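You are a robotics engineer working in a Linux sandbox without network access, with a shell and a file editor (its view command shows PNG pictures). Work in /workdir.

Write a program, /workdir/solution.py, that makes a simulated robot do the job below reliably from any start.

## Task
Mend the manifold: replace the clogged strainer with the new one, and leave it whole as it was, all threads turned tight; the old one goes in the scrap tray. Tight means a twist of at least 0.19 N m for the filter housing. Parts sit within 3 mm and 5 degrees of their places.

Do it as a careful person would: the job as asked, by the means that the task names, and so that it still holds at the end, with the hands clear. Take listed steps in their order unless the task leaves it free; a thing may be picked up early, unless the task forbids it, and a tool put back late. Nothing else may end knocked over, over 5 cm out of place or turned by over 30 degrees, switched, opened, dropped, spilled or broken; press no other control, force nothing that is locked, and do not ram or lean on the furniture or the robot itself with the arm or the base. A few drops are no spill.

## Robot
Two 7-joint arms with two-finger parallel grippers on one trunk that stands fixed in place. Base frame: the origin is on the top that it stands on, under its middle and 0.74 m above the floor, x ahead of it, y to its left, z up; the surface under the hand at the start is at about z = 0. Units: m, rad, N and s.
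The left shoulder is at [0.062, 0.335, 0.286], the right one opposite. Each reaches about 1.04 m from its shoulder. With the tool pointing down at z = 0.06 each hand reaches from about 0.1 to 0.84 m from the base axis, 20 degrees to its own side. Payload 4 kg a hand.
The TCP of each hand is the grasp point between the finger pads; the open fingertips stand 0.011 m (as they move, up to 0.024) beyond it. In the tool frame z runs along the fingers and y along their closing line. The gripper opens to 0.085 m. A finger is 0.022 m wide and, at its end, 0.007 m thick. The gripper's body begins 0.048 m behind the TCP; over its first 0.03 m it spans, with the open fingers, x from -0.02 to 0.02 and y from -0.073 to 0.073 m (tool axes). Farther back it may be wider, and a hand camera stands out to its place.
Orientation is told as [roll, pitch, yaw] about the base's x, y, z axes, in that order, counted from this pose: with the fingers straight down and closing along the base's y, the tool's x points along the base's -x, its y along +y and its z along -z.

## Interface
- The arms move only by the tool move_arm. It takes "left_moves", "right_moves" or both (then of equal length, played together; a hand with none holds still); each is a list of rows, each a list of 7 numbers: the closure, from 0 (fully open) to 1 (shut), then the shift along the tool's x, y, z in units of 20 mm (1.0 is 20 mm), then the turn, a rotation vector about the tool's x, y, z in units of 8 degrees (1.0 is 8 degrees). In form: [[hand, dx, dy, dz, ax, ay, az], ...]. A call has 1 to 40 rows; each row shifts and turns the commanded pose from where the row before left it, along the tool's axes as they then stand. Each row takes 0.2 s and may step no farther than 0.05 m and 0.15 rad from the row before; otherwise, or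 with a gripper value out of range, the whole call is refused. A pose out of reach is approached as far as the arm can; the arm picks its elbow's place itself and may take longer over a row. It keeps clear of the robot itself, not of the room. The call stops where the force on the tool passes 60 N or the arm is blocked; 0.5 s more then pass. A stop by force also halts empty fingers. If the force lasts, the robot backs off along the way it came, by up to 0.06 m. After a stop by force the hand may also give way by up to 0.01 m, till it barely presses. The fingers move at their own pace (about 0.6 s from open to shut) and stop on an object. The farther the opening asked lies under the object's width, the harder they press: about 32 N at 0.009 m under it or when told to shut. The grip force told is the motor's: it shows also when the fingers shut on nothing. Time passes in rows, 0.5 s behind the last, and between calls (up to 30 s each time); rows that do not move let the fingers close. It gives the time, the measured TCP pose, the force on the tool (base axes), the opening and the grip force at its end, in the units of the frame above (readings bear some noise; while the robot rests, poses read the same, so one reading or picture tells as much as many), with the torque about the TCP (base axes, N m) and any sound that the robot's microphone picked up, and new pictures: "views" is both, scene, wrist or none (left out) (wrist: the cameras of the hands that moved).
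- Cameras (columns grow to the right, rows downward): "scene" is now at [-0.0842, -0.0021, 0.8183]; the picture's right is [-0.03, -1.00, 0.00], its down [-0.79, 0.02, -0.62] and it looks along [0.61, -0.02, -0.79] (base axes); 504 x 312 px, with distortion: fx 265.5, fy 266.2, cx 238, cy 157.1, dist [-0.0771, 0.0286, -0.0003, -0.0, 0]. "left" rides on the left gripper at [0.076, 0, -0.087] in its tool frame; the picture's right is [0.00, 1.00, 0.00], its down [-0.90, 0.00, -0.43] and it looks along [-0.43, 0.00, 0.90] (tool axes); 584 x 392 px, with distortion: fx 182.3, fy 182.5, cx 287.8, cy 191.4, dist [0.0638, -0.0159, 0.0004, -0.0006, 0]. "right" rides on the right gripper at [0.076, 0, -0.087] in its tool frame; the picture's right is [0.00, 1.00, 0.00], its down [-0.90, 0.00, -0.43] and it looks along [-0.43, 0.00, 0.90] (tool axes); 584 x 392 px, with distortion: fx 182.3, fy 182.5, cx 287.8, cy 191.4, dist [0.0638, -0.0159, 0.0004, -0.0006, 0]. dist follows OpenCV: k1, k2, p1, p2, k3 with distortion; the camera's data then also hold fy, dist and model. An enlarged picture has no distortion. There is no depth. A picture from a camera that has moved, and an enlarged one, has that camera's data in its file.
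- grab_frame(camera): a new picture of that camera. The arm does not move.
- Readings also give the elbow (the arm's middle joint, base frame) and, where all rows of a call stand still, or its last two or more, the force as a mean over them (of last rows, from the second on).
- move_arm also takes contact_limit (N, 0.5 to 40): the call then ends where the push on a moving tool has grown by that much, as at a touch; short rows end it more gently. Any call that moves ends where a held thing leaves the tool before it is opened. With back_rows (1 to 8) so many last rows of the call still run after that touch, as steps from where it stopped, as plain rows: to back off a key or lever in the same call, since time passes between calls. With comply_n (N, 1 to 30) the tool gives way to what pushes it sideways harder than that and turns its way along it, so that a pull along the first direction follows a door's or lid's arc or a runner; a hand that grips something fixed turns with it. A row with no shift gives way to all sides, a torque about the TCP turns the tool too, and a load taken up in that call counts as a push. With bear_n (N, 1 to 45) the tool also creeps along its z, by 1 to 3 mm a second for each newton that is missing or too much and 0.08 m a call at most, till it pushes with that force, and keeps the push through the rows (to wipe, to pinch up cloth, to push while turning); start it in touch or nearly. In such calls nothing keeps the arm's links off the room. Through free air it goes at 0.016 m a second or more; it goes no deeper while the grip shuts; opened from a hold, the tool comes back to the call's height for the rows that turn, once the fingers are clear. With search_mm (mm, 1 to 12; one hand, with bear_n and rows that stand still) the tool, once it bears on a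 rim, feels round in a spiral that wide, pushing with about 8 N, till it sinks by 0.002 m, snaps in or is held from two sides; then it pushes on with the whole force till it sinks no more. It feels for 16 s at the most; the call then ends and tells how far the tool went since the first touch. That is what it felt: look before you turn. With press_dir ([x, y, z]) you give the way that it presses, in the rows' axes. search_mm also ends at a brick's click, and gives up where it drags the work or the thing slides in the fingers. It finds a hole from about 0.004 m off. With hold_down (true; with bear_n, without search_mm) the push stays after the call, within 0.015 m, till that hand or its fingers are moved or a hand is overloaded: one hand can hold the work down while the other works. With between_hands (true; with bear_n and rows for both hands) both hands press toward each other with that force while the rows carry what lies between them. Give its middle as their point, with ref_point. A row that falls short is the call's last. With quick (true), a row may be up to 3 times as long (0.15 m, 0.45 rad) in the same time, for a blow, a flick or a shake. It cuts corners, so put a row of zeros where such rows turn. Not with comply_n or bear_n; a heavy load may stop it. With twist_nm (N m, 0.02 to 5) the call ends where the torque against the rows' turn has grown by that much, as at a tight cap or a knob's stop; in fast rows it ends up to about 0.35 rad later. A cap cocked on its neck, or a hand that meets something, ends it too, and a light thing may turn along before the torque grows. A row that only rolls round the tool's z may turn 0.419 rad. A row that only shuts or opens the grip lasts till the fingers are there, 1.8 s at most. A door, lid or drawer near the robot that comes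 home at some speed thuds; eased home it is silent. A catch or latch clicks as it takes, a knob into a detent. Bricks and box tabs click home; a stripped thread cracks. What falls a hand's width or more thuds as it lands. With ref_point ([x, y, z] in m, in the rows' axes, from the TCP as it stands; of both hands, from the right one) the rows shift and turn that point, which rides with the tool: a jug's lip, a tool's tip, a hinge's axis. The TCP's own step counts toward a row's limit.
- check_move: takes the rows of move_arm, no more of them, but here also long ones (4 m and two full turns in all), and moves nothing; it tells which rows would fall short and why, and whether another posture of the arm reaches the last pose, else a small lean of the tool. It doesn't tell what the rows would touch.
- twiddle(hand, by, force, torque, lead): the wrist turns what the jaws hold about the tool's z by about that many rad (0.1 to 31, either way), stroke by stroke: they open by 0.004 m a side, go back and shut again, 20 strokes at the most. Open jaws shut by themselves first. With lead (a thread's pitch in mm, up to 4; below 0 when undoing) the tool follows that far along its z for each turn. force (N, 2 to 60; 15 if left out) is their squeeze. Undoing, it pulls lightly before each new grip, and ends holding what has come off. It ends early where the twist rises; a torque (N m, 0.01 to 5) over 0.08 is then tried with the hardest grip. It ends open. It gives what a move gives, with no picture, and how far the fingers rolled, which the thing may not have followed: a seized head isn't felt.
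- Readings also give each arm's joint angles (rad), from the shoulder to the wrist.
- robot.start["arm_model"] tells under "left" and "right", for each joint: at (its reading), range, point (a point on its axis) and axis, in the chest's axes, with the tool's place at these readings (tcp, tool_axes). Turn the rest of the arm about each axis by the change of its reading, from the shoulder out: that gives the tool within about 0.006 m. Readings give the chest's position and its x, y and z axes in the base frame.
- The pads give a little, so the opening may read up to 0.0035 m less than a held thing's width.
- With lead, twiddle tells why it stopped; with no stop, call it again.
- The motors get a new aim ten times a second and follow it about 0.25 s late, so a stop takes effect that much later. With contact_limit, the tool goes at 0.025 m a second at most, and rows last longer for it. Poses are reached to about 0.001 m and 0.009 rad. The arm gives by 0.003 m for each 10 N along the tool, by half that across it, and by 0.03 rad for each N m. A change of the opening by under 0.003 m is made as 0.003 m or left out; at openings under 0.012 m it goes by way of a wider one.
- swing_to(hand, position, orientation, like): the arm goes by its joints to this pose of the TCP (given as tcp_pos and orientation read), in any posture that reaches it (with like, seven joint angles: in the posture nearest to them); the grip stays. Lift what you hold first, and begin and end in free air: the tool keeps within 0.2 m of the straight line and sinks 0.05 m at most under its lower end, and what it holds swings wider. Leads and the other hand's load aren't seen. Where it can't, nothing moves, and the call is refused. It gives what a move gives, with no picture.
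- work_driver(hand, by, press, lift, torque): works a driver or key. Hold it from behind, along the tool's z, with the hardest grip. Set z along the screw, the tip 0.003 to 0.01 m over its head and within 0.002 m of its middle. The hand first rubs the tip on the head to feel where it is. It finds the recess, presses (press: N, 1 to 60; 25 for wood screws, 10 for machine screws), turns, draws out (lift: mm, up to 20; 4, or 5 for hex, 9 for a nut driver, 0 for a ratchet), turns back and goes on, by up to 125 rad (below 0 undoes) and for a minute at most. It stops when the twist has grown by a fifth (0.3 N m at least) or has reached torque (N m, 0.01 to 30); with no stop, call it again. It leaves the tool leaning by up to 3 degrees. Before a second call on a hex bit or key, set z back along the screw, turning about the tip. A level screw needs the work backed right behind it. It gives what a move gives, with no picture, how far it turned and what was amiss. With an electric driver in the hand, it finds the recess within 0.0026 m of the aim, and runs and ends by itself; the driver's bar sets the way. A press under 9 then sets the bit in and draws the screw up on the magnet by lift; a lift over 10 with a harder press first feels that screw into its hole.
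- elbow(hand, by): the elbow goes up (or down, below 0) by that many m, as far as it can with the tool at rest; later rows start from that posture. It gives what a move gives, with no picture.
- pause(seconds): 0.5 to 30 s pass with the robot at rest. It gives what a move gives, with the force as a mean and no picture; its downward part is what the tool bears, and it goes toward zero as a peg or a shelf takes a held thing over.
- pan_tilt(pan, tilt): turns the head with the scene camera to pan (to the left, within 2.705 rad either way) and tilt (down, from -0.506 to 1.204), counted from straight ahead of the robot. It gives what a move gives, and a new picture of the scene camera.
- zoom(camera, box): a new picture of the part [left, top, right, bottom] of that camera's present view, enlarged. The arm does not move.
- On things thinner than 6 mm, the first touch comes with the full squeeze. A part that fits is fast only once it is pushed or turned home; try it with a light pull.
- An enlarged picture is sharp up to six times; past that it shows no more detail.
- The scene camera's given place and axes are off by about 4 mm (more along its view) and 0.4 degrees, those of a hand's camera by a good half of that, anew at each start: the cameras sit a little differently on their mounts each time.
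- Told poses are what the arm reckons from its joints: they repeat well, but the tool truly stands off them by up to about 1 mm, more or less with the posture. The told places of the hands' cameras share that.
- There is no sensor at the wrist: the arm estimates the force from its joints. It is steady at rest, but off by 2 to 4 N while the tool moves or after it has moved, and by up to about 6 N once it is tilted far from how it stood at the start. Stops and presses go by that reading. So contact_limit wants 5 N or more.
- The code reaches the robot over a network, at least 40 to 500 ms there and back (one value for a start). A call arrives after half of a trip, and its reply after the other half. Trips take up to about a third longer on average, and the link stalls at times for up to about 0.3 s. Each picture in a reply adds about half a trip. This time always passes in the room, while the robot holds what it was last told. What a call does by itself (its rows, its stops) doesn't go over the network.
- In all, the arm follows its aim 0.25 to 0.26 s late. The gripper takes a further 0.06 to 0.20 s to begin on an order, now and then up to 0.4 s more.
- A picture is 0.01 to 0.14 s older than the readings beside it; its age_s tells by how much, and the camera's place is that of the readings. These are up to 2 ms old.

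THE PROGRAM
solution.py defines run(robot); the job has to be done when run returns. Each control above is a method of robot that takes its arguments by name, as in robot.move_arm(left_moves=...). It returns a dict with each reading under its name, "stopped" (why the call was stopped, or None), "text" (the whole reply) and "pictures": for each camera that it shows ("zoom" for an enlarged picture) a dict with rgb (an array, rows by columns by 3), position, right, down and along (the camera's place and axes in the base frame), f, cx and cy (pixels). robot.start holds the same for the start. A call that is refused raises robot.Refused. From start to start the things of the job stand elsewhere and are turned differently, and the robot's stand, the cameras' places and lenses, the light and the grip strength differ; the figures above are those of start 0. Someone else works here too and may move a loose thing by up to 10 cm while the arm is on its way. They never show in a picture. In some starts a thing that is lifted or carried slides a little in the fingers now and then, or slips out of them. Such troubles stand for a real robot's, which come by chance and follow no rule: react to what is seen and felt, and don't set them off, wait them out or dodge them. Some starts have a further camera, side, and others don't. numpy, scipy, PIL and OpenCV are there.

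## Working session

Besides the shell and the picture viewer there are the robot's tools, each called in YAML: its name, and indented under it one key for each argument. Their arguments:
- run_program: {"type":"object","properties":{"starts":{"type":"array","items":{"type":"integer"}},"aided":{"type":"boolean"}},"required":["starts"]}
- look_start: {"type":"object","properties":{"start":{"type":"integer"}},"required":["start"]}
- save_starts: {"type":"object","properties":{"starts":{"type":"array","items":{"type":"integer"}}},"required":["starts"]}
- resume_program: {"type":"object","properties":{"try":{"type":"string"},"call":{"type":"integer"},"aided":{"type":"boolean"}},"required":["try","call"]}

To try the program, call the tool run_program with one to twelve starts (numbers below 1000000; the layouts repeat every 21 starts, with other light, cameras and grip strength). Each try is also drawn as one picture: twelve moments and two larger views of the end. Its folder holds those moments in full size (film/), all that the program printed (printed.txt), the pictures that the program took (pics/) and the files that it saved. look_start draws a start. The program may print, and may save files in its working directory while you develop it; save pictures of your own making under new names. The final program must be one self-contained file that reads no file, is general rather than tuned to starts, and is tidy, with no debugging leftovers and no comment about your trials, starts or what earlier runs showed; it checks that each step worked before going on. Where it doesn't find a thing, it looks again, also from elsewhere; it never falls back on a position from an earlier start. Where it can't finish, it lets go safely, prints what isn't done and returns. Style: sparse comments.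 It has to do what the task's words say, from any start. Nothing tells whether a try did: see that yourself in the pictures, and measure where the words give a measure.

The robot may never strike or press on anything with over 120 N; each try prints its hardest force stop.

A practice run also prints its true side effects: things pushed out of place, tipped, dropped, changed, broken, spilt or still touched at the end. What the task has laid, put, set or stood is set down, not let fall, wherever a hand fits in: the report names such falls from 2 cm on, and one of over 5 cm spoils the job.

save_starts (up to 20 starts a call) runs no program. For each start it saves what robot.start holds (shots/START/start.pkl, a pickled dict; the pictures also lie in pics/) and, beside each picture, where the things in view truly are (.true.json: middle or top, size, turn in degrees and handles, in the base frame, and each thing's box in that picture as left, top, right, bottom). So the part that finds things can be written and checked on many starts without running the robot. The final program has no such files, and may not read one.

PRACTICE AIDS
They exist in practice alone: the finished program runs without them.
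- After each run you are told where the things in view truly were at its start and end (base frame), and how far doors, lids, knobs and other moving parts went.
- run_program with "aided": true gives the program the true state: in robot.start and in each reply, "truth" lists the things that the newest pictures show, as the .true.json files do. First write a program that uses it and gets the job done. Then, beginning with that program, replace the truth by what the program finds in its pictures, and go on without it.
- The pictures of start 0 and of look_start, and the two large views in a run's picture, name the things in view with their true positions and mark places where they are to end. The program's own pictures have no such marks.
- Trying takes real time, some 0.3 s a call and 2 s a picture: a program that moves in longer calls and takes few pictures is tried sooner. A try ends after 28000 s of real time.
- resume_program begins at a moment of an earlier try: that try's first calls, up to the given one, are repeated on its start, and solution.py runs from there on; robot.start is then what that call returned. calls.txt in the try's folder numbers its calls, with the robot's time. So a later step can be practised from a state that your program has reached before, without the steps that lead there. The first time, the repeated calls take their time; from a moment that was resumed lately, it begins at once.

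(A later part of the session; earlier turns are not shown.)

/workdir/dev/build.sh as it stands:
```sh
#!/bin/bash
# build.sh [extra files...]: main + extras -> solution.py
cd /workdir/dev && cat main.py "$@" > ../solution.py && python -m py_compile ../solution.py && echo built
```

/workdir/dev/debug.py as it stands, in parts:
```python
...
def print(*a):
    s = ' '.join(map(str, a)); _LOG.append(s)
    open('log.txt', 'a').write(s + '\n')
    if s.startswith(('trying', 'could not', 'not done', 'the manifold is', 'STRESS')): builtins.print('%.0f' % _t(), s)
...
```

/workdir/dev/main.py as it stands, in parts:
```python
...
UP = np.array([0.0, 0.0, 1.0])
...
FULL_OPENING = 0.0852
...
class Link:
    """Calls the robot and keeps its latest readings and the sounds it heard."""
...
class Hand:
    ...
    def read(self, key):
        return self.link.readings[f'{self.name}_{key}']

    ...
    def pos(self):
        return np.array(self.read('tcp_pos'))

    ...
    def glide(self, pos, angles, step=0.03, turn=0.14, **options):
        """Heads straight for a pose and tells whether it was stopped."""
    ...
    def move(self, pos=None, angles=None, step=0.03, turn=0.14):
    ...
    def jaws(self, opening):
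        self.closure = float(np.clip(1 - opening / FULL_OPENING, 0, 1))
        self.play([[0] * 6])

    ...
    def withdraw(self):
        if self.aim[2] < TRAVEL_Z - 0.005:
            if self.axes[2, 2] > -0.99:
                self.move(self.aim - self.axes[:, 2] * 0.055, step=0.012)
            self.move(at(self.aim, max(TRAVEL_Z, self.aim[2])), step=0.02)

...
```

run_program:
  starts: [82,83,84,85,86,87,88,89,90,91,92,93]
  aided: false

```text
start 82: the program ran to its end; ended at 672 s after 374 calls; force stops 0; side effects: none; picture: runs/031_start82/film.png
truly, at the start (base frame, m): new strainer middle [0.45, 0.134, 0.046], turned -99.0 degrees; filter housing middle [0.53, 0.0, 0.114], turned 90.0 degrees; manifold scrap top [0.55, -0.24, 0.022], turned 90.0 degrees; scrap tray middle [0.55, -0.24, 0.033], turned 90.0 degrees; sprayer manifold middle [0.53, 0.0, 0.082], turned 90.0 degrees; sprayer filter board middle [0.49, 0.0, 0.016], turned 90.0 degrees; leaflet middle [0.156, 0.05, 0.133], turned 90.0 degrees
truly, at the end (base frame, m): new strainer middle [0.529, -0.001, 0.108], turned -104.0 degrees; filter housing middle [0.529, -0.001, 0.114], turned -103.0 degrees; clogged strainer middle [0.551, -0.242, 0.05], turned 90.0 degrees; manifold scrap top [0.55, -0.24, 0.022], turned 90.0 degrees; scrap tray middle [0.55, -0.24, 0.033], turned 90.0 degrees; sprayer manifold middle [0.529, -0.001, 0.082], turned 90.0 degrees
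done: find the parts
done: take off the housing
done: take off the retainer
done: put the clogged strainer in the tray
done: fit the new strainer
done: press the retainer home
trying again: the housing slipped out of the fingers
done: screw the housing tight
the manifold is mended

start 83: the program ran to its end; ended at 667 s after 343 calls; force stops 0; side effects: none; picture: runs/031_start83/film.png
truly, at the start (base frame, m): new strainer middle [0.526, 0.105, 0.046], turned 68.0 degrees; filter housing middle [0.53, 0.0, 0.114], turned 90.0 degrees; manifold scrap top [0.55, -0.24, 0.022], turned 90.0 degrees; scrap tray middle [0.55, -0.24, 0.033], turned 90.0 degrees; sprayer manifold middle [0.53, 0.0, 0.082], turned 90.0 degrees; leaflet middle [0.181, -0.037, 0.133], turned 93.0 degrees; sprayer filter board middle [0.49, 0.0, 0.016], turned 90.0 degrees
truly, at the end (base frame, m): new strainer middle [0.53, -0.001, 0.108], turned 67.0 degrees; filter housing middle [0.529, -0.001, 0.114], turned 83.0 degrees; clogged strainer middle [0.55, -0.243, 0.05], turned 104.0 degrees; manifold scrap top [0.55, -0.24, 0.022], turned 90.0 degrees; scrap tray middle [0.55, -0.24, 0.033], turned 90.0 degrees; sprayer manifold middle [0.529, -0.001, 0.082], turned 90.0 degrees
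done: find the parts
done: take off the housing
done: take off the retainer
done: put the clogged strainer in the tray
done: fit the new strainer
done: press the retainer home
done: screw the housing tight
the manifold is mended

start 84: the program ran to its end; ended at 660 s after 397 calls; force stops 0; side effects: none; picture: runs/031_start84/film.png
truly, at the start (base frame, m): new strainer middle [0.444, 0.085, 0.046], turned -52.0 degrees; filter housing middle [0.53, 0.0, 0.114], turned 90.0 degrees; manifold scrap top [0.55, -0.24, 0.022], turned 90.0 degrees; scrap tray middle [0.55, -0.24, 0.033], turned 90.0 degrees; sprayer manifold middle [0.53, 0.0, 0.082], turned 90.0 degrees; sprayer filter board middle [0.49, 0.0, 0.016], turned 90.0 degrees; leaflet middle [0.183, -0.012, 0.133], turned 94.0 degrees
truly, at the end (base frame, m): new strainer middle [0.529, -0.001, 0.108], turned -51.0 degrees; filter housing middle [0.529, -0.001, 0.114], turned -96.0 degrees; clogged strainer middle [0.55, -0.242, 0.05], turned 90.0 degrees; manifold scrap top [0.55, -0.24, 0.022], turned 90.0 degrees; scrap tray middle [0.55, -0.24, 0.033], turned 90.0 degrees; sprayer manifold middle [0.529, -0.001, 0.082], turned 90.0 degrees
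done: find the parts
done: take off the housing
done: take off the retainer
done: put the clogged strainer in the tray
done: fit the new strainer
done: press the retainer home
done: screw the housing tight
the manifold is mended

start 85: the program ran to its end; ended at 654 s after 400 calls; force stops 0; side effects: none; picture: runs/031_start85/film.png
truly, at the start (base frame, m): new strainer middle [0.502, 0.15, 0.046], turned -81.0 degrees; filter housing middle [0.53, 0.0, 0.114], turned 90.0 degrees; manifold scrap top [0.55, -0.24, 0.022], turned 90.0 degrees; leaflet middle [0.183, -0.018, 0.133], turned 88.0 degrees; scrap tray middle [0.55, -0.24, 0.033], turned 90.0 degrees; sprayer manifold middle [0.53, 0.0, 0.082], turned 90.0 degrees; sprayer filter board middle [0.49, 0.0, 0.016], turned 90.0 degrees
truly, at the end (base frame, m): new strainer middle [0.531, 0.001, 0.108], turned -80.0 degrees; filter housing middle [0.531, 0.001, 0.114], turned -96.0 degrees; clogged strainer middle [0.55, -0.241, 0.05], turned 90.0 degrees; manifold scrap top [0.55, -0.24, 0.022], turned 90.0 degrees; scrap tray middle [0.55, -0.24, 0.033], turned 90.0 degrees; sprayer manifold middle [0.531, 0.001, 0.082], turned 90.0 degrees
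done: find the parts
done: take off the housing
done: take off the retainer
done: put the clogged strainer in the tray
done: fit the new strainer
done: press the retainer home
done: screw the housing tight
the manifold is mended

start 86: the program ran to its end; ended at 633 s after 378 calls; force stops 0; side effects: none; picture: runs/031_start86/film.png
truly, at the start (base frame, m): new strainer middle [0.532, 0.249, 0.046], turned 96.0 degrees; filter housing middle [0.53, 0.0, 0.114], turned 90.0 degrees; manifold scrap top [0.55, -0.24, 0.022], turned 90.0 degrees; scrap tray middle [0.55, -0.24, 0.033], turned 90.0 degrees; sprayer manifold middle [0.53, 0.0, 0.082], turned 90.0 degrees; sprayer filter board middle [0.49, 0.0, 0.016], turned 90.0 degrees; leaflet middle [0.178, -0.016, 0.133], turned 87.0 degrees
truly, at the end (base frame, m): new strainer middle [0.529, 0.001, 0.108], turned 96.0 degrees; filter housing middle [0.529, 0.0, 0.114], turned -95.0 degrees; clogged strainer middle [0.549, -0.241, 0.05], turned 90.0 degrees; manifold scrap top [0.55, -0.24, 0.022], turned 90.0 degrees; scrap tray middle [0.55, -0.24, 0.033], turned 90.0 degrees; sprayer manifold middle [0.529, 0.0, 0.082], turned 90.0 degrees
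done: find the parts
done: take off the housing
done: take off the retainer
done: put the clogged strainer in the tray
done: fit the new strainer
done: press the retainer home
done: screw the housing tight
the manifold is mended

start 87: the program ran to its end; ended at 579 s after 341 calls; force stops 0; side effects: none; picture: runs/031_start87/film.png
truly, at the start (base frame, m): new strainer middle [0.469, 0.193, 0.046], turned 134.0 degrees; filter housing middle [0.53, 0.0, 0.114], turned 90.0 degrees; manifold scrap top [0.55, -0.24, 0.022], turned 90.0 degrees; scrap tray middle [0.55, -0.24, 0.033], turned 90.0 degrees; leaflet middle [0.168, 0.047, 0.133], turned 92.0 degrees; sprayer manifold middle [0.53, 0.0, 0.082], turned 90.0 degrees; sprayer filter board middle [0.49, 0.0, 0.016], turned 90.0 degrees
truly, at the end (base frame, m): new strainer middle [0.529, 0.001, 0.108], turned 134.0 degrees; filter housing middle [0.529, 0.0, 0.114], turned -96.0 degrees; clogged strainer middle [0.551, -0.241, 0.05], turned 90.0 degrees; manifold scrap top [0.55, -0.24, 0.022], turned 90.0 degrees; scrap tray middle [0.55, -0.24, 0.033], turned 90.0 degrees; sprayer manifold middle [0.529, 0.0, 0.082], turned 90.0 degrees
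done: find the parts
done: take off the housing
done: take off the retainer
done: put the clogged strainer in the tray
done: fit the new strainer
done: press the retainer home
done: screw the housing tight
the manifold is mended

start 88: the program ran to its end; ended at 685 s after 352 calls; force stops 0; side effects: none; picture: runs/031_start88/film.png
truly, at the start (base frame, m): new strainer middle [0.515, 0.207, 0.046], turned -92.0 degrees; filter housing middle [0.53, 0.0, 0.114], turned 90.0 degrees; manifold scrap top [0.55, -0.24, 0.022], turned 90.0 degrees; scrap tray middle [0.55, -0.24, 0.033], turned 90.0 degrees; sprayer manifold middle [0.53, 0.0, 0.082], turned 90.0 degrees; leaflet middle [0.188, 0.006, 0.133], turned 86.0 degrees; sprayer filter board middle [0.49, 0.0, 0.016], turned 90.0 degrees
truly, at the end (base frame, m): new strainer middle [0.529, 0.0, 0.108], turned -92.0 degrees; filter housing middle [0.53, 0.0, 0.114], turned -97.0 degrees; clogged strainer middle [0.55, -0.241, 0.05], turned 90.0 degrees; manifold scrap top [0.55, -0.24, 0.022], turned 90.0 degrees; scrap tray middle [0.55, -0.24, 0.033], turned 90.0 degrees; sprayer manifold middle [0.53, 0.0, 0.082], turned 90.0 degrees
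done: find the parts
done: take off the housing
done: take off the retainer
done: put the clogged strainer in the tray
done: fit the new strainer
done: press the retainer home
done: screw the housing tight
the manifold is mended

start 89: the program ran to its end; ended at 800 s after 426 calls; force stops 0; side effects: none; picture: runs/031_start89/film.png
truly, at the start (base frame, m): new strainer middle [0.643, 0.199, 0.046], turned 27.0 degrees; filter housing middle [0.53, 0.0, 0.114], turned 90.0 degrees; manifold scrap top [0.55, -0.24, 0.022], turned 90.0 degrees; sprayer manifold middle [0.53, 0.0, 0.082], turned 90.0 degrees; scrap tray middle [0.55, -0.24, 0.033], turned 90.0 degrees; sprayer filter board middle [0.49, 0.0, 0.016], turned 90.0 degrees; leaflet middle [0.177, 0.002, 0.133], turned 90.0 degrees
truly, at the end (base frame, m): new strainer middle [0.529, 0.001, 0.108], turned 26.0 degrees; filter housing middle [0.53, 0.0, 0.114], turned -91.0 degrees; clogged strainer middle [0.55, -0.239, 0.05], turned 90.0 degrees; manifold scrap top [0.55, -0.24, 0.022], turned 90.0 degrees; scrap tray middle [0.55, -0.24, 0.033], turned 90.0 degrees; sprayer manifold middle [0.53, 0.0, 0.082], turned 89.0 degrees
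done: find the parts
done: take off the housing
done: take off the retainer
done: put the clogged strainer in the tray
done: fit the new strainer
done: press the retainer home
done: screw the housing tight
the manifold is mended

start 90: the program ran to its end; ended at 675 s after 333 calls; force stops 0; side effects: none; picture: runs/031_start90/film.png
truly, at the start (base frame, m): new strainer middle [0.504, 0.162, 0.046], turned 5.0 degrees; filter housing middle [0.53, 0.0, 0.114], turned 90.0 degrees; manifold scrap top [0.55, -0.24, 0.022], turned 90.0 degrees; leaflet middle [0.196, 0.016, 0.133], turned 91.0 degrees; scrap tray middle [0.55, -0.24, 0.033], turned 90.0 degrees; sprayer manifold middle [0.53, 0.0, 0.082], turned 90.0 degrees; sprayer filter board middle [0.49, 0.0, 0.016], turned 90.0 degrees
truly, at the end (base frame, m): new strainer middle [0.53, 0.0, 0.108], turned 5.0 degrees; filter housing middle [0.53, 0.0, 0.114], turned -97.0 degrees; clogged strainer middle [0.551, -0.243, 0.05], turned 104.0 degrees; manifold scrap top [0.55, -0.24, 0.022], turned 90.0 degrees; scrap tray middle [0.55, -0.24, 0.033], turned 90.0 degrees; sprayer manifold middle [0.53, 0.0, 0.082], turned 90.0 degrees
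done: find the parts
done: take off the housing
done: take off the retainer
done: put the clogged strainer in the tray
done: fit the new strainer
done: press the retainer home
done: screw the housing tight
the manifold is mended

start 91: the program ran to its end; ended at 704 s after 317 calls; force stops 0; side effects: none; picture: runs/031_start91/film.png
truly, at the start (base frame, m): new strainer middle [0.473, 0.12, 0.046], turned 141.0 degrees; filter housing middle [0.53, 0.0, 0.114], turned 90.0 degrees; manifold scrap top [0.55, -0.24, 0.022], turned 90.0 degrees; sprayer manifold middle [0.53, 0.0, 0.082], turned 90.0 degrees; sprayer filter board middle [0.49, 0.0, 0.016], turned 90.0 degrees; leaflet middle [0.189, 0.035, 0.133], turned 85.0 degrees; scrap tray middle [0.55, -0.24, 0.033], turned 90.0 degrees
truly, at the end (base frame, m): new strainer middle [0.529, 0.001, 0.108], turned 139.0 degrees; filter housing middle [0.529, 0.001, 0.114], turned -96.0 degrees; clogged strainer middle [0.55, -0.24, 0.05], turned 90.0 degrees; manifold scrap top [0.55, -0.24, 0.022], turned 90.0 degrees; scrap tray middle [0.55, -0.24, 0.033], turned 90.0 degrees; sprayer manifold middle [0.529, 0.001, 0.082], turned 90.0 degrees
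done: find the parts
done: take off the housing
done: take off the retainer
done: put the clogged strainer in the tray
done: fit the new strainer
done: press the retainer home
done: screw the housing tight
the manifold is mended

start 92: the program ran to its end; ended at 621 s after 347 calls; force stops 0; side effects: none; picture: runs/031_start92/film.png
truly, at the start (base frame, m): new strainer middle [0.592, 0.205, 0.046], turned -34.0 degrees; filter housing middle [0.53, 0.0, 0.114], turned 90.0 degrees; manifold scrap top [0.55, -0.24, 0.022], turned 90.0 degrees; sprayer manifold middle [0.53, 0.0, 0.082], turned 90.0 degrees; sprayer filter board middle [0.49, 0.0, 0.016], turned 90.0 degrees; scrap tray middle [0.55, -0.24, 0.033], turned 90.0 degrees; leaflet middle [0.163, -0.008, 0.133], turned 91.0 degrees
truly, at the end (base frame, m): new strainer middle [0.53, 0.001, 0.108], turned -34.0 degrees; filter housing middle [0.53, 0.001, 0.114], turned -97.0 degrees; clogged strainer middle [0.55, -0.241, 0.05], turned 90.0 degrees; manifold scrap top [0.55, -0.24, 0.022], turned 90.0 degrees; scrap tray middle [0.55, -0.24, 0.033], turned 90.0 degrees; sprayer manifold middle [0.53, 0.001, 0.082], turned 90.0 degrees
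done: find the parts
done: take off the housing
done: take off the retainer
done: put the clogged strainer in the tray
done: fit the new strainer
done: press the retainer home
done: screw the housing tight
the manifold is mended

start 93: the program ran to its end; ended at 637 s after 354 calls; force stops 0; side effects: none; picture: runs/031_start93/film.png
truly, at the start (base frame, m): new strainer middle [0.441, 0.106, 0.046], turned -177.0 degrees; filter housing middle [0.53, 0.0, 0.114], turned 90.0 degrees; manifold scrap top [0.55, -0.24, 0.022], turned 90.0 degrees; scrap tray middle [0.55, -0.24, 0.033], turned 90.0 degrees; leaflet middle [0.198, 0.046, 0.133], turned 90.0 degrees; sprayer manifold middle [0.53, 0.0, 0.082], turned 90.0 degrees; sprayer filter board middle [0.49, 0.0, 0.016], turned 90.0 degrees
truly, at the end (base frame, m): new strainer middle [0.53, 0.001, 0.108], turned -177.0 degrees; filter housing middle [0.53, 0.001, 0.114], turned 89.0 degrees; clogged strainer middle [0.55, -0.241, 0.05], turned 90.0 degrees; manifold scrap top [0.55, -0.24, 0.022], turned 90.0 degrees; scrap tray middle [0.55, -0.24, 0.033], turned 90.0 degrees; sprayer manifold middle [0.53, 0.001, 0.082], turned 89.0 degrees
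done: find the parts
done: take off the housing
done: take off the retainer
done: put the clogged strainer in the tray
done: fit the new strainer
done: press the retainer home
done: screw the housing tight
the manifold is mended
```

View /workdir/runs/031_start82/film.png

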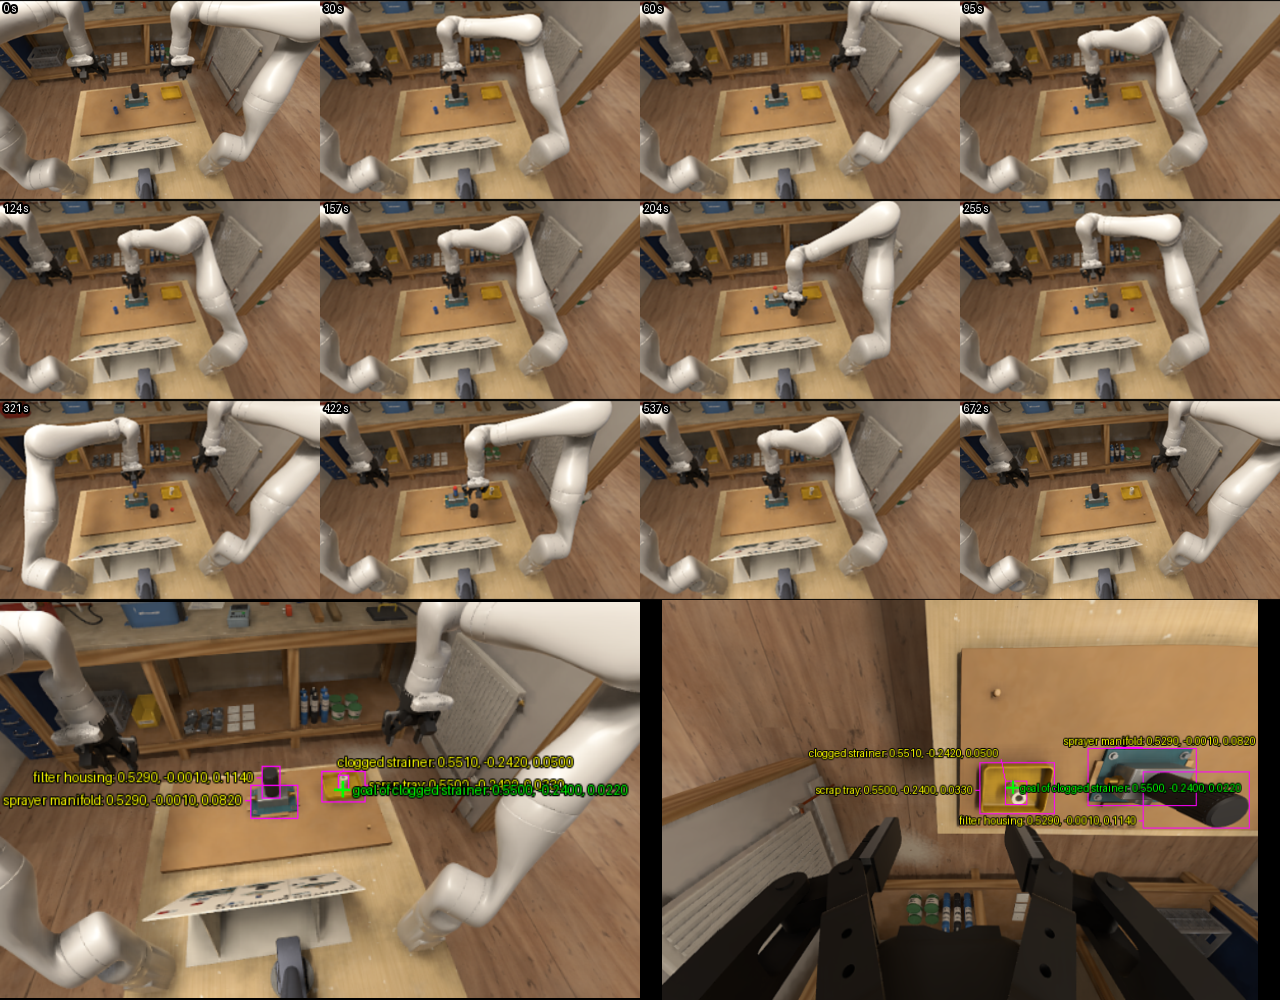

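View /workdir/runs/031_start89/film.png

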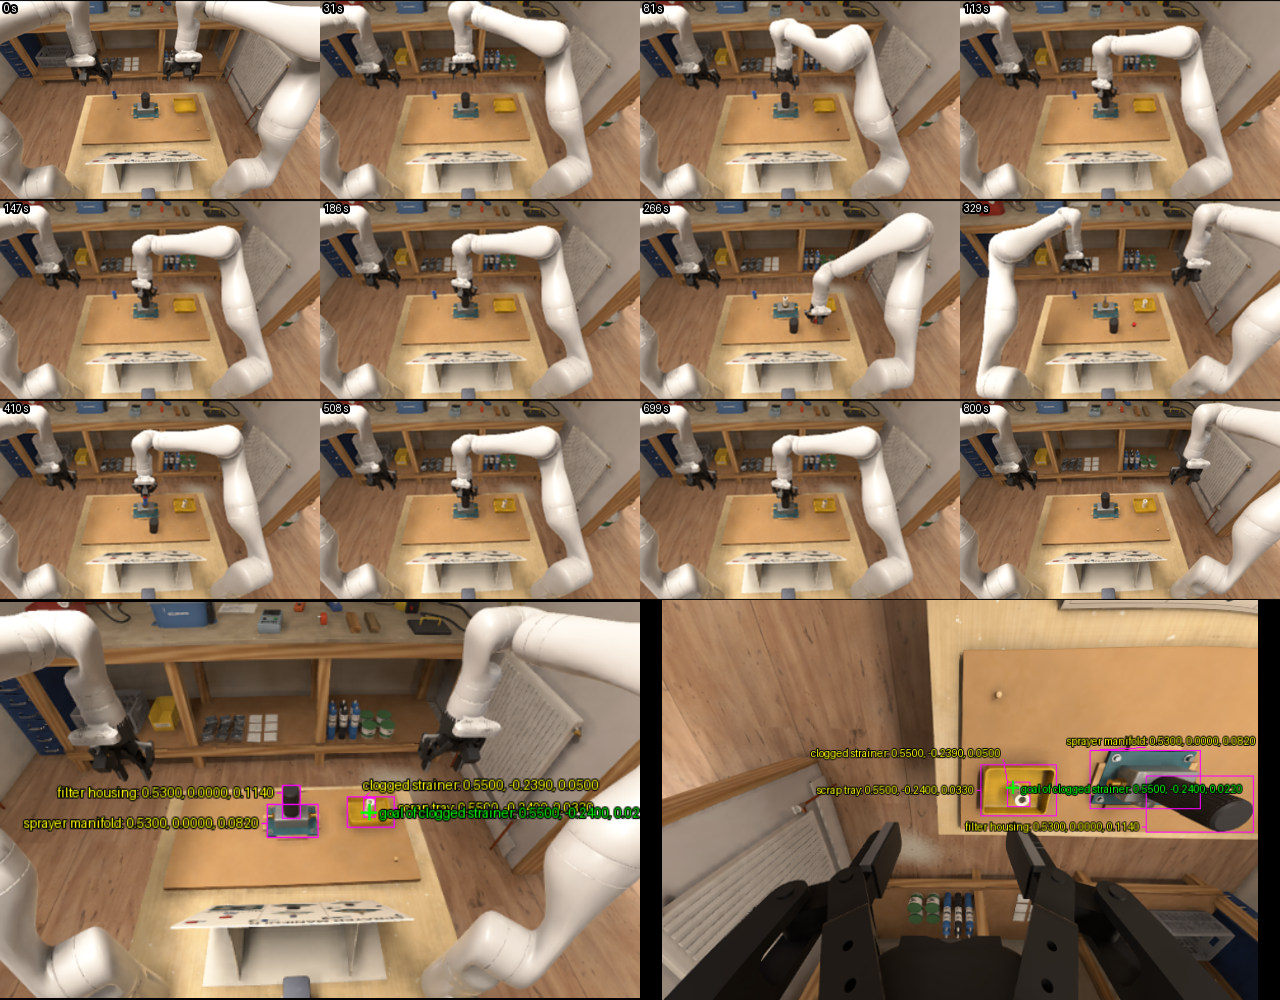

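```bash
cd /workdir && ls runs/031_start89 && tail -60 runs/031_start89/calls.txt | cut -c1-220; cmp solution.py dev/main.py && echo same
```

```text
calls.txt
film
film.png
pics
printed.txt
solution.py
367 688.6 s move_arm
368 689.8 s move_arm
369 691.0 s move_arm
370 692.2 s move_arm
371 693.6 s move_arm
372 696.6 s move_arm
373 697.9 s move_arm
374 699.1 s move_arm
375 700.3 s move_arm
376 702.2 s move_arm
377 714.2 s move_arm
378 715.4 s move_arm
379 717.1 s move_arm
380 722.7 s move_arm
381 724.0 s move_arm
382 725.1 s move_arm
383 727.0 s move_arm
384 736.3 s move_arm
385 737.3 s move_arm
386 738.7 s move_arm
387 744.3 s move_arm
388 746.1 s move_arm
389 747.3 s move_arm
390 748.7 s move_arm
391 750.9 s move_arm
392 752.2 s move_arm
393 753.4 s move_arm
394 754.8 s move_arm
395 756.0 s move_arm
396 757.2 s move_arm
397 758.4 s move_arm
398 759.6 s move_arm
399 760.8 s move_arm
400 762.0 s move_arm
401 763.2 s move_arm
402 764.4 s move_arm
403 765.6 s move_arm
404 766.8 s move_arm
405 768.0 s move_arm
406 769.3 s move_arm
407 770.5 s move_arm
408 771.5 s move_arm
409 774.3 s move_arm
410 775.5 s move_arm
411 777.4 s move_arm
412 778.7 s move_arm
413 779.9 s move_arm
414 781.1 s move_arm
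415 782.4 s move_arm
416 783.5 s move_arm
417 784.7 s move_arm
418 785.9 s move_arm
419 787.1 s move_arm
420 788.4 s move_arm
421 789.9 s move_arm
422 791.7 s move_arm
423 794.9 s move_arm
424 795.2 s zoom
425 798.9 s move_arm
426 800.1 s move_arm
same
```

```bash
cd /workdir && cp solution.py dev/final_clean.py && ls dev && for s in 89 93; do echo "== $s"; tail -32 runs/031_start$s/calls.txt | tr '\n' ';'; echo; done
```

```text
aided1.py
aided2.py
build.sh
cal.pkl
cfg.py
colours.py
colstat.py
data1.py
debug.py
exp1.py
final_clean.py
lg.sh
lib0.py
lib1.py
main.py
main_v19.py
main_v22.py
main_v25.py
main_v28.py
mont.py
ot.py
stress.py
t1.py
t10.py
t11.py
t2.py
t3.py
t4.py
t5.py
t6.py
t7.py
t8.py
t9.py
u1.py
u2.py
v1.py
v2.py
v3.py
v4.py
v5.py
v6.py
v7.py
v8.py
vision.py
vt.py
x1.py
== 89
395 756.0 s move_arm;396 757.2 s move_arm;397 758.4 s move_arm;398 759.6 s move_arm;399 760.8 s move_arm;400 762.0 s move_arm;401 763.2 s move_arm;402 764.4 s move_arm;403 765.6 s move_arm;404 766.8 s move_arm;405 768.0 s move_arm;406 769.3 s move_arm;407 770.5 s move_arm;408 771.5 s move_arm;409 774.3 s move_arm;410 775.5 s move_arm;411 777.4 s move_arm;412 778.7 s move_arm;413 779.9 s move_arm;414 781.1 s move_arm;415 782.4 s move_arm;416 783.5 s move_arm;417 784.7 s move_arm;418 785.9 s move_arm;419 787.1 s move_arm;420 788.4 s move_arm;421 789.9 s move_arm;422 791.7 s move_arm;423 794.9 s move_arm;424 795.2 s zoom;425 798.9 s move_arm;426 800.1 s move_arm;
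== 93
323 596.9 s move_arm;324 598.0 s move_arm;325 599.1 s move_arm;326 600.1 s move_arm;327 601.2 s move_arm;328 602.3 s move_arm;329 603.4 s move_arm;330 604.5 s move_arm;331 605.6 s move_arm;332 606.6 s move_arm;333 607.7 s move_arm;334 608.8 s move_arm;335 609.9 s move_arm;336 610.8 s move_arm;337 613.5 s move_arm;338 614.5 s move_arm;339 616.3 s move_arm;340 617.4 s move_arm;341 618.5 s move_arm;342 619.6 s move_arm;343 620.7 s move_arm;344 621.8 s move_arm;345 622.9 s move_arm;346 624.0 s move_arm;347 625.1 s move_arm;348 626.2 s move_arm;349 627.4 s move_arm;350 629.1 s move_arm;351 632.2 s move_arm;352 632.4 s zoom;353 636.0 s move_arm;354 637.1 s move_arm;
```

```bash
cd /workdir && cat > dev/probe.py <<'EOF'


def run(robot):
    link = Link(robot)
    for name in ('left', 'right'):
        link('grab_frame', camera=name)
    pictures = {n: robot.grab_frame(camera=n)['pictures'][n] for n in ('left', 'right')}
    link('pause', seconds=0.5)
    link.readings['pictures'] = pictures
    hand = min((Hand(link, 'left'), Hand(link, 'right')), key=lambda h: h.pos[2])
    hand.closure = 1 - hand.opening / FULL_OPENING
    print(hand.name, hand.pos, hand.angles, hand.opening)
    start = hand.aim_angles + UP * 0.3

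    def twist(step):
        hand.glide(hand.aim, hand.aim_angles - UP * step)
        return hand.read('wrist_torque')[2]

    hand.move(angles=start)
    idle = [twist(0.04) for _ in range(24)]
    print('idle', np.round(np.mean(idle), 3), np.round(np.std(idle), 3))
    hand.move(angles=start)
    hand.jaws(0)
    print('grip', hand.opening, hand.read('gripper_force'))
    twists = [twist(0.02) - np.mean(idle) for _ in range(8)]
    print('twist', np.round(twists, 2), 'mean', np.round(np.mean(twists), 2))
    hand.jaws(0.07)
    hand.withdraw()
EOF
dev/build.sh probe.py
```

```text
built
```

resume_program:
  try: "031_start89"
  call: 421

```text
start 89: the program ran to its end; ended at 842 s after 42 calls; force stops 0; side effects: none; picture: runs/032_start89/film.png
truly, at the start (base frame, m): new strainer middle [0.643, 0.199, 0.046], turned 27.0 degrees; filter housing middle [0.53, 0.0, 0.114], turned 90.0 degrees; manifold scrap top [0.55, -0.24, 0.022], turned 90.0 degrees; sprayer manifold middle [0.53, 0.0, 0.082], turned 90.0 degrees; scrap tray middle [0.55, -0.24, 0.033], turned 90.0 degrees; sprayer filter board middle [0.49, 0.0, 0.016], turned 90.0 degrees; leaflet middle [0.177, 0.002, 0.133], turned 90.0 degrees
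truly, at the end (base frame, m): filter housing middle [0.53, 0.0, 0.114], turned -91.0 degrees; clogged strainer middle [0.55, -0.239, 0.05], turned 90.0 degrees; manifold scrap top [0.55, -0.24, 0.022], turned 90.0 degrees; sprayer manifold middle [0.53, 0.0, 0.082], turned 89.0 degrees; sprayer filter board middle [0.49, 0.0, 0.016], turned 90.0 degrees; scrap tray middle [0.55, -0.24, 0.033], turned 90.0 degrees; leaflet middle [0.177, 0.002, 0.133], turned 90.0 degrees
right [0.5285 0.0022 0.1427] [ 1.000e-03 -4.000e-03 -1.448e+00] 0.0694
idle 0.042 0.089
grip 0.048 38.8
twist [0.59 0.75 0.67 0.6  0.54 0.65 0.6  0.43] mean 0.6
```

resume_program:
  try: "031_start93"
  call: 349

```text
start 93: the program ran to its end; ended at 673 s after 42 calls; force stops 0; side effects: none; picture: runs/033_start93/film.png
truly, at the start (base frame, m): new strainer middle [0.441, 0.106, 0.046], turned -177.0 degrees; filter housing middle [0.53, 0.0, 0.114], turned 90.0 degrees; manifold scrap top [0.55, -0.24, 0.022], turned 90.0 degrees; scrap tray middle [0.55, -0.24, 0.033], turned 90.0 degrees; leaflet middle [0.198, 0.046, 0.133], turned 90.0 degrees; sprayer manifold middle [0.53, 0.0, 0.082], turned 90.0 degrees; sprayer filter board middle [0.49, 0.0, 0.016], turned 90.0 degrees
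truly, at the end (base frame, m): filter housing middle [0.53, 0.001, 0.114], turned 89.0 degrees; clogged strainer middle [0.55, -0.241, 0.05], turned 90.0 degrees; manifold scrap top [0.55, -0.24, 0.022], turned 90.0 degrees; sprayer manifold middle [0.53, 0.001, 0.082], turned 89.0 degrees; sprayer filter board middle [0.49, 0.0, 0.016], turned 90.0 degrees; scrap tray middle [0.55, -0.24, 0.033], turned 90.0 degrees; leaflet middle [0.198, 0.046, 0.133], turned 90.0 degrees
right [0.5306 0.0021 0.1435] [ 0.    -0.002 -1.447] 0.0697
idle 0.014 0.082
grip 0.0481 40.9
twist [0.33 0.45 0.53 0.61 0.47 0.46 0.48 0.4 ] mean 0.46
```

```bash
cd /workdir && dev/build.sh && cmp solution.py runs/031_start93/solution.py && cmp solution.py dev/final_clean.py && echo "identical to the tested file" && tail -3 solution.py
```

```text
built
identical to the tested file

def run(robot):
    Job(robot).mend()
```

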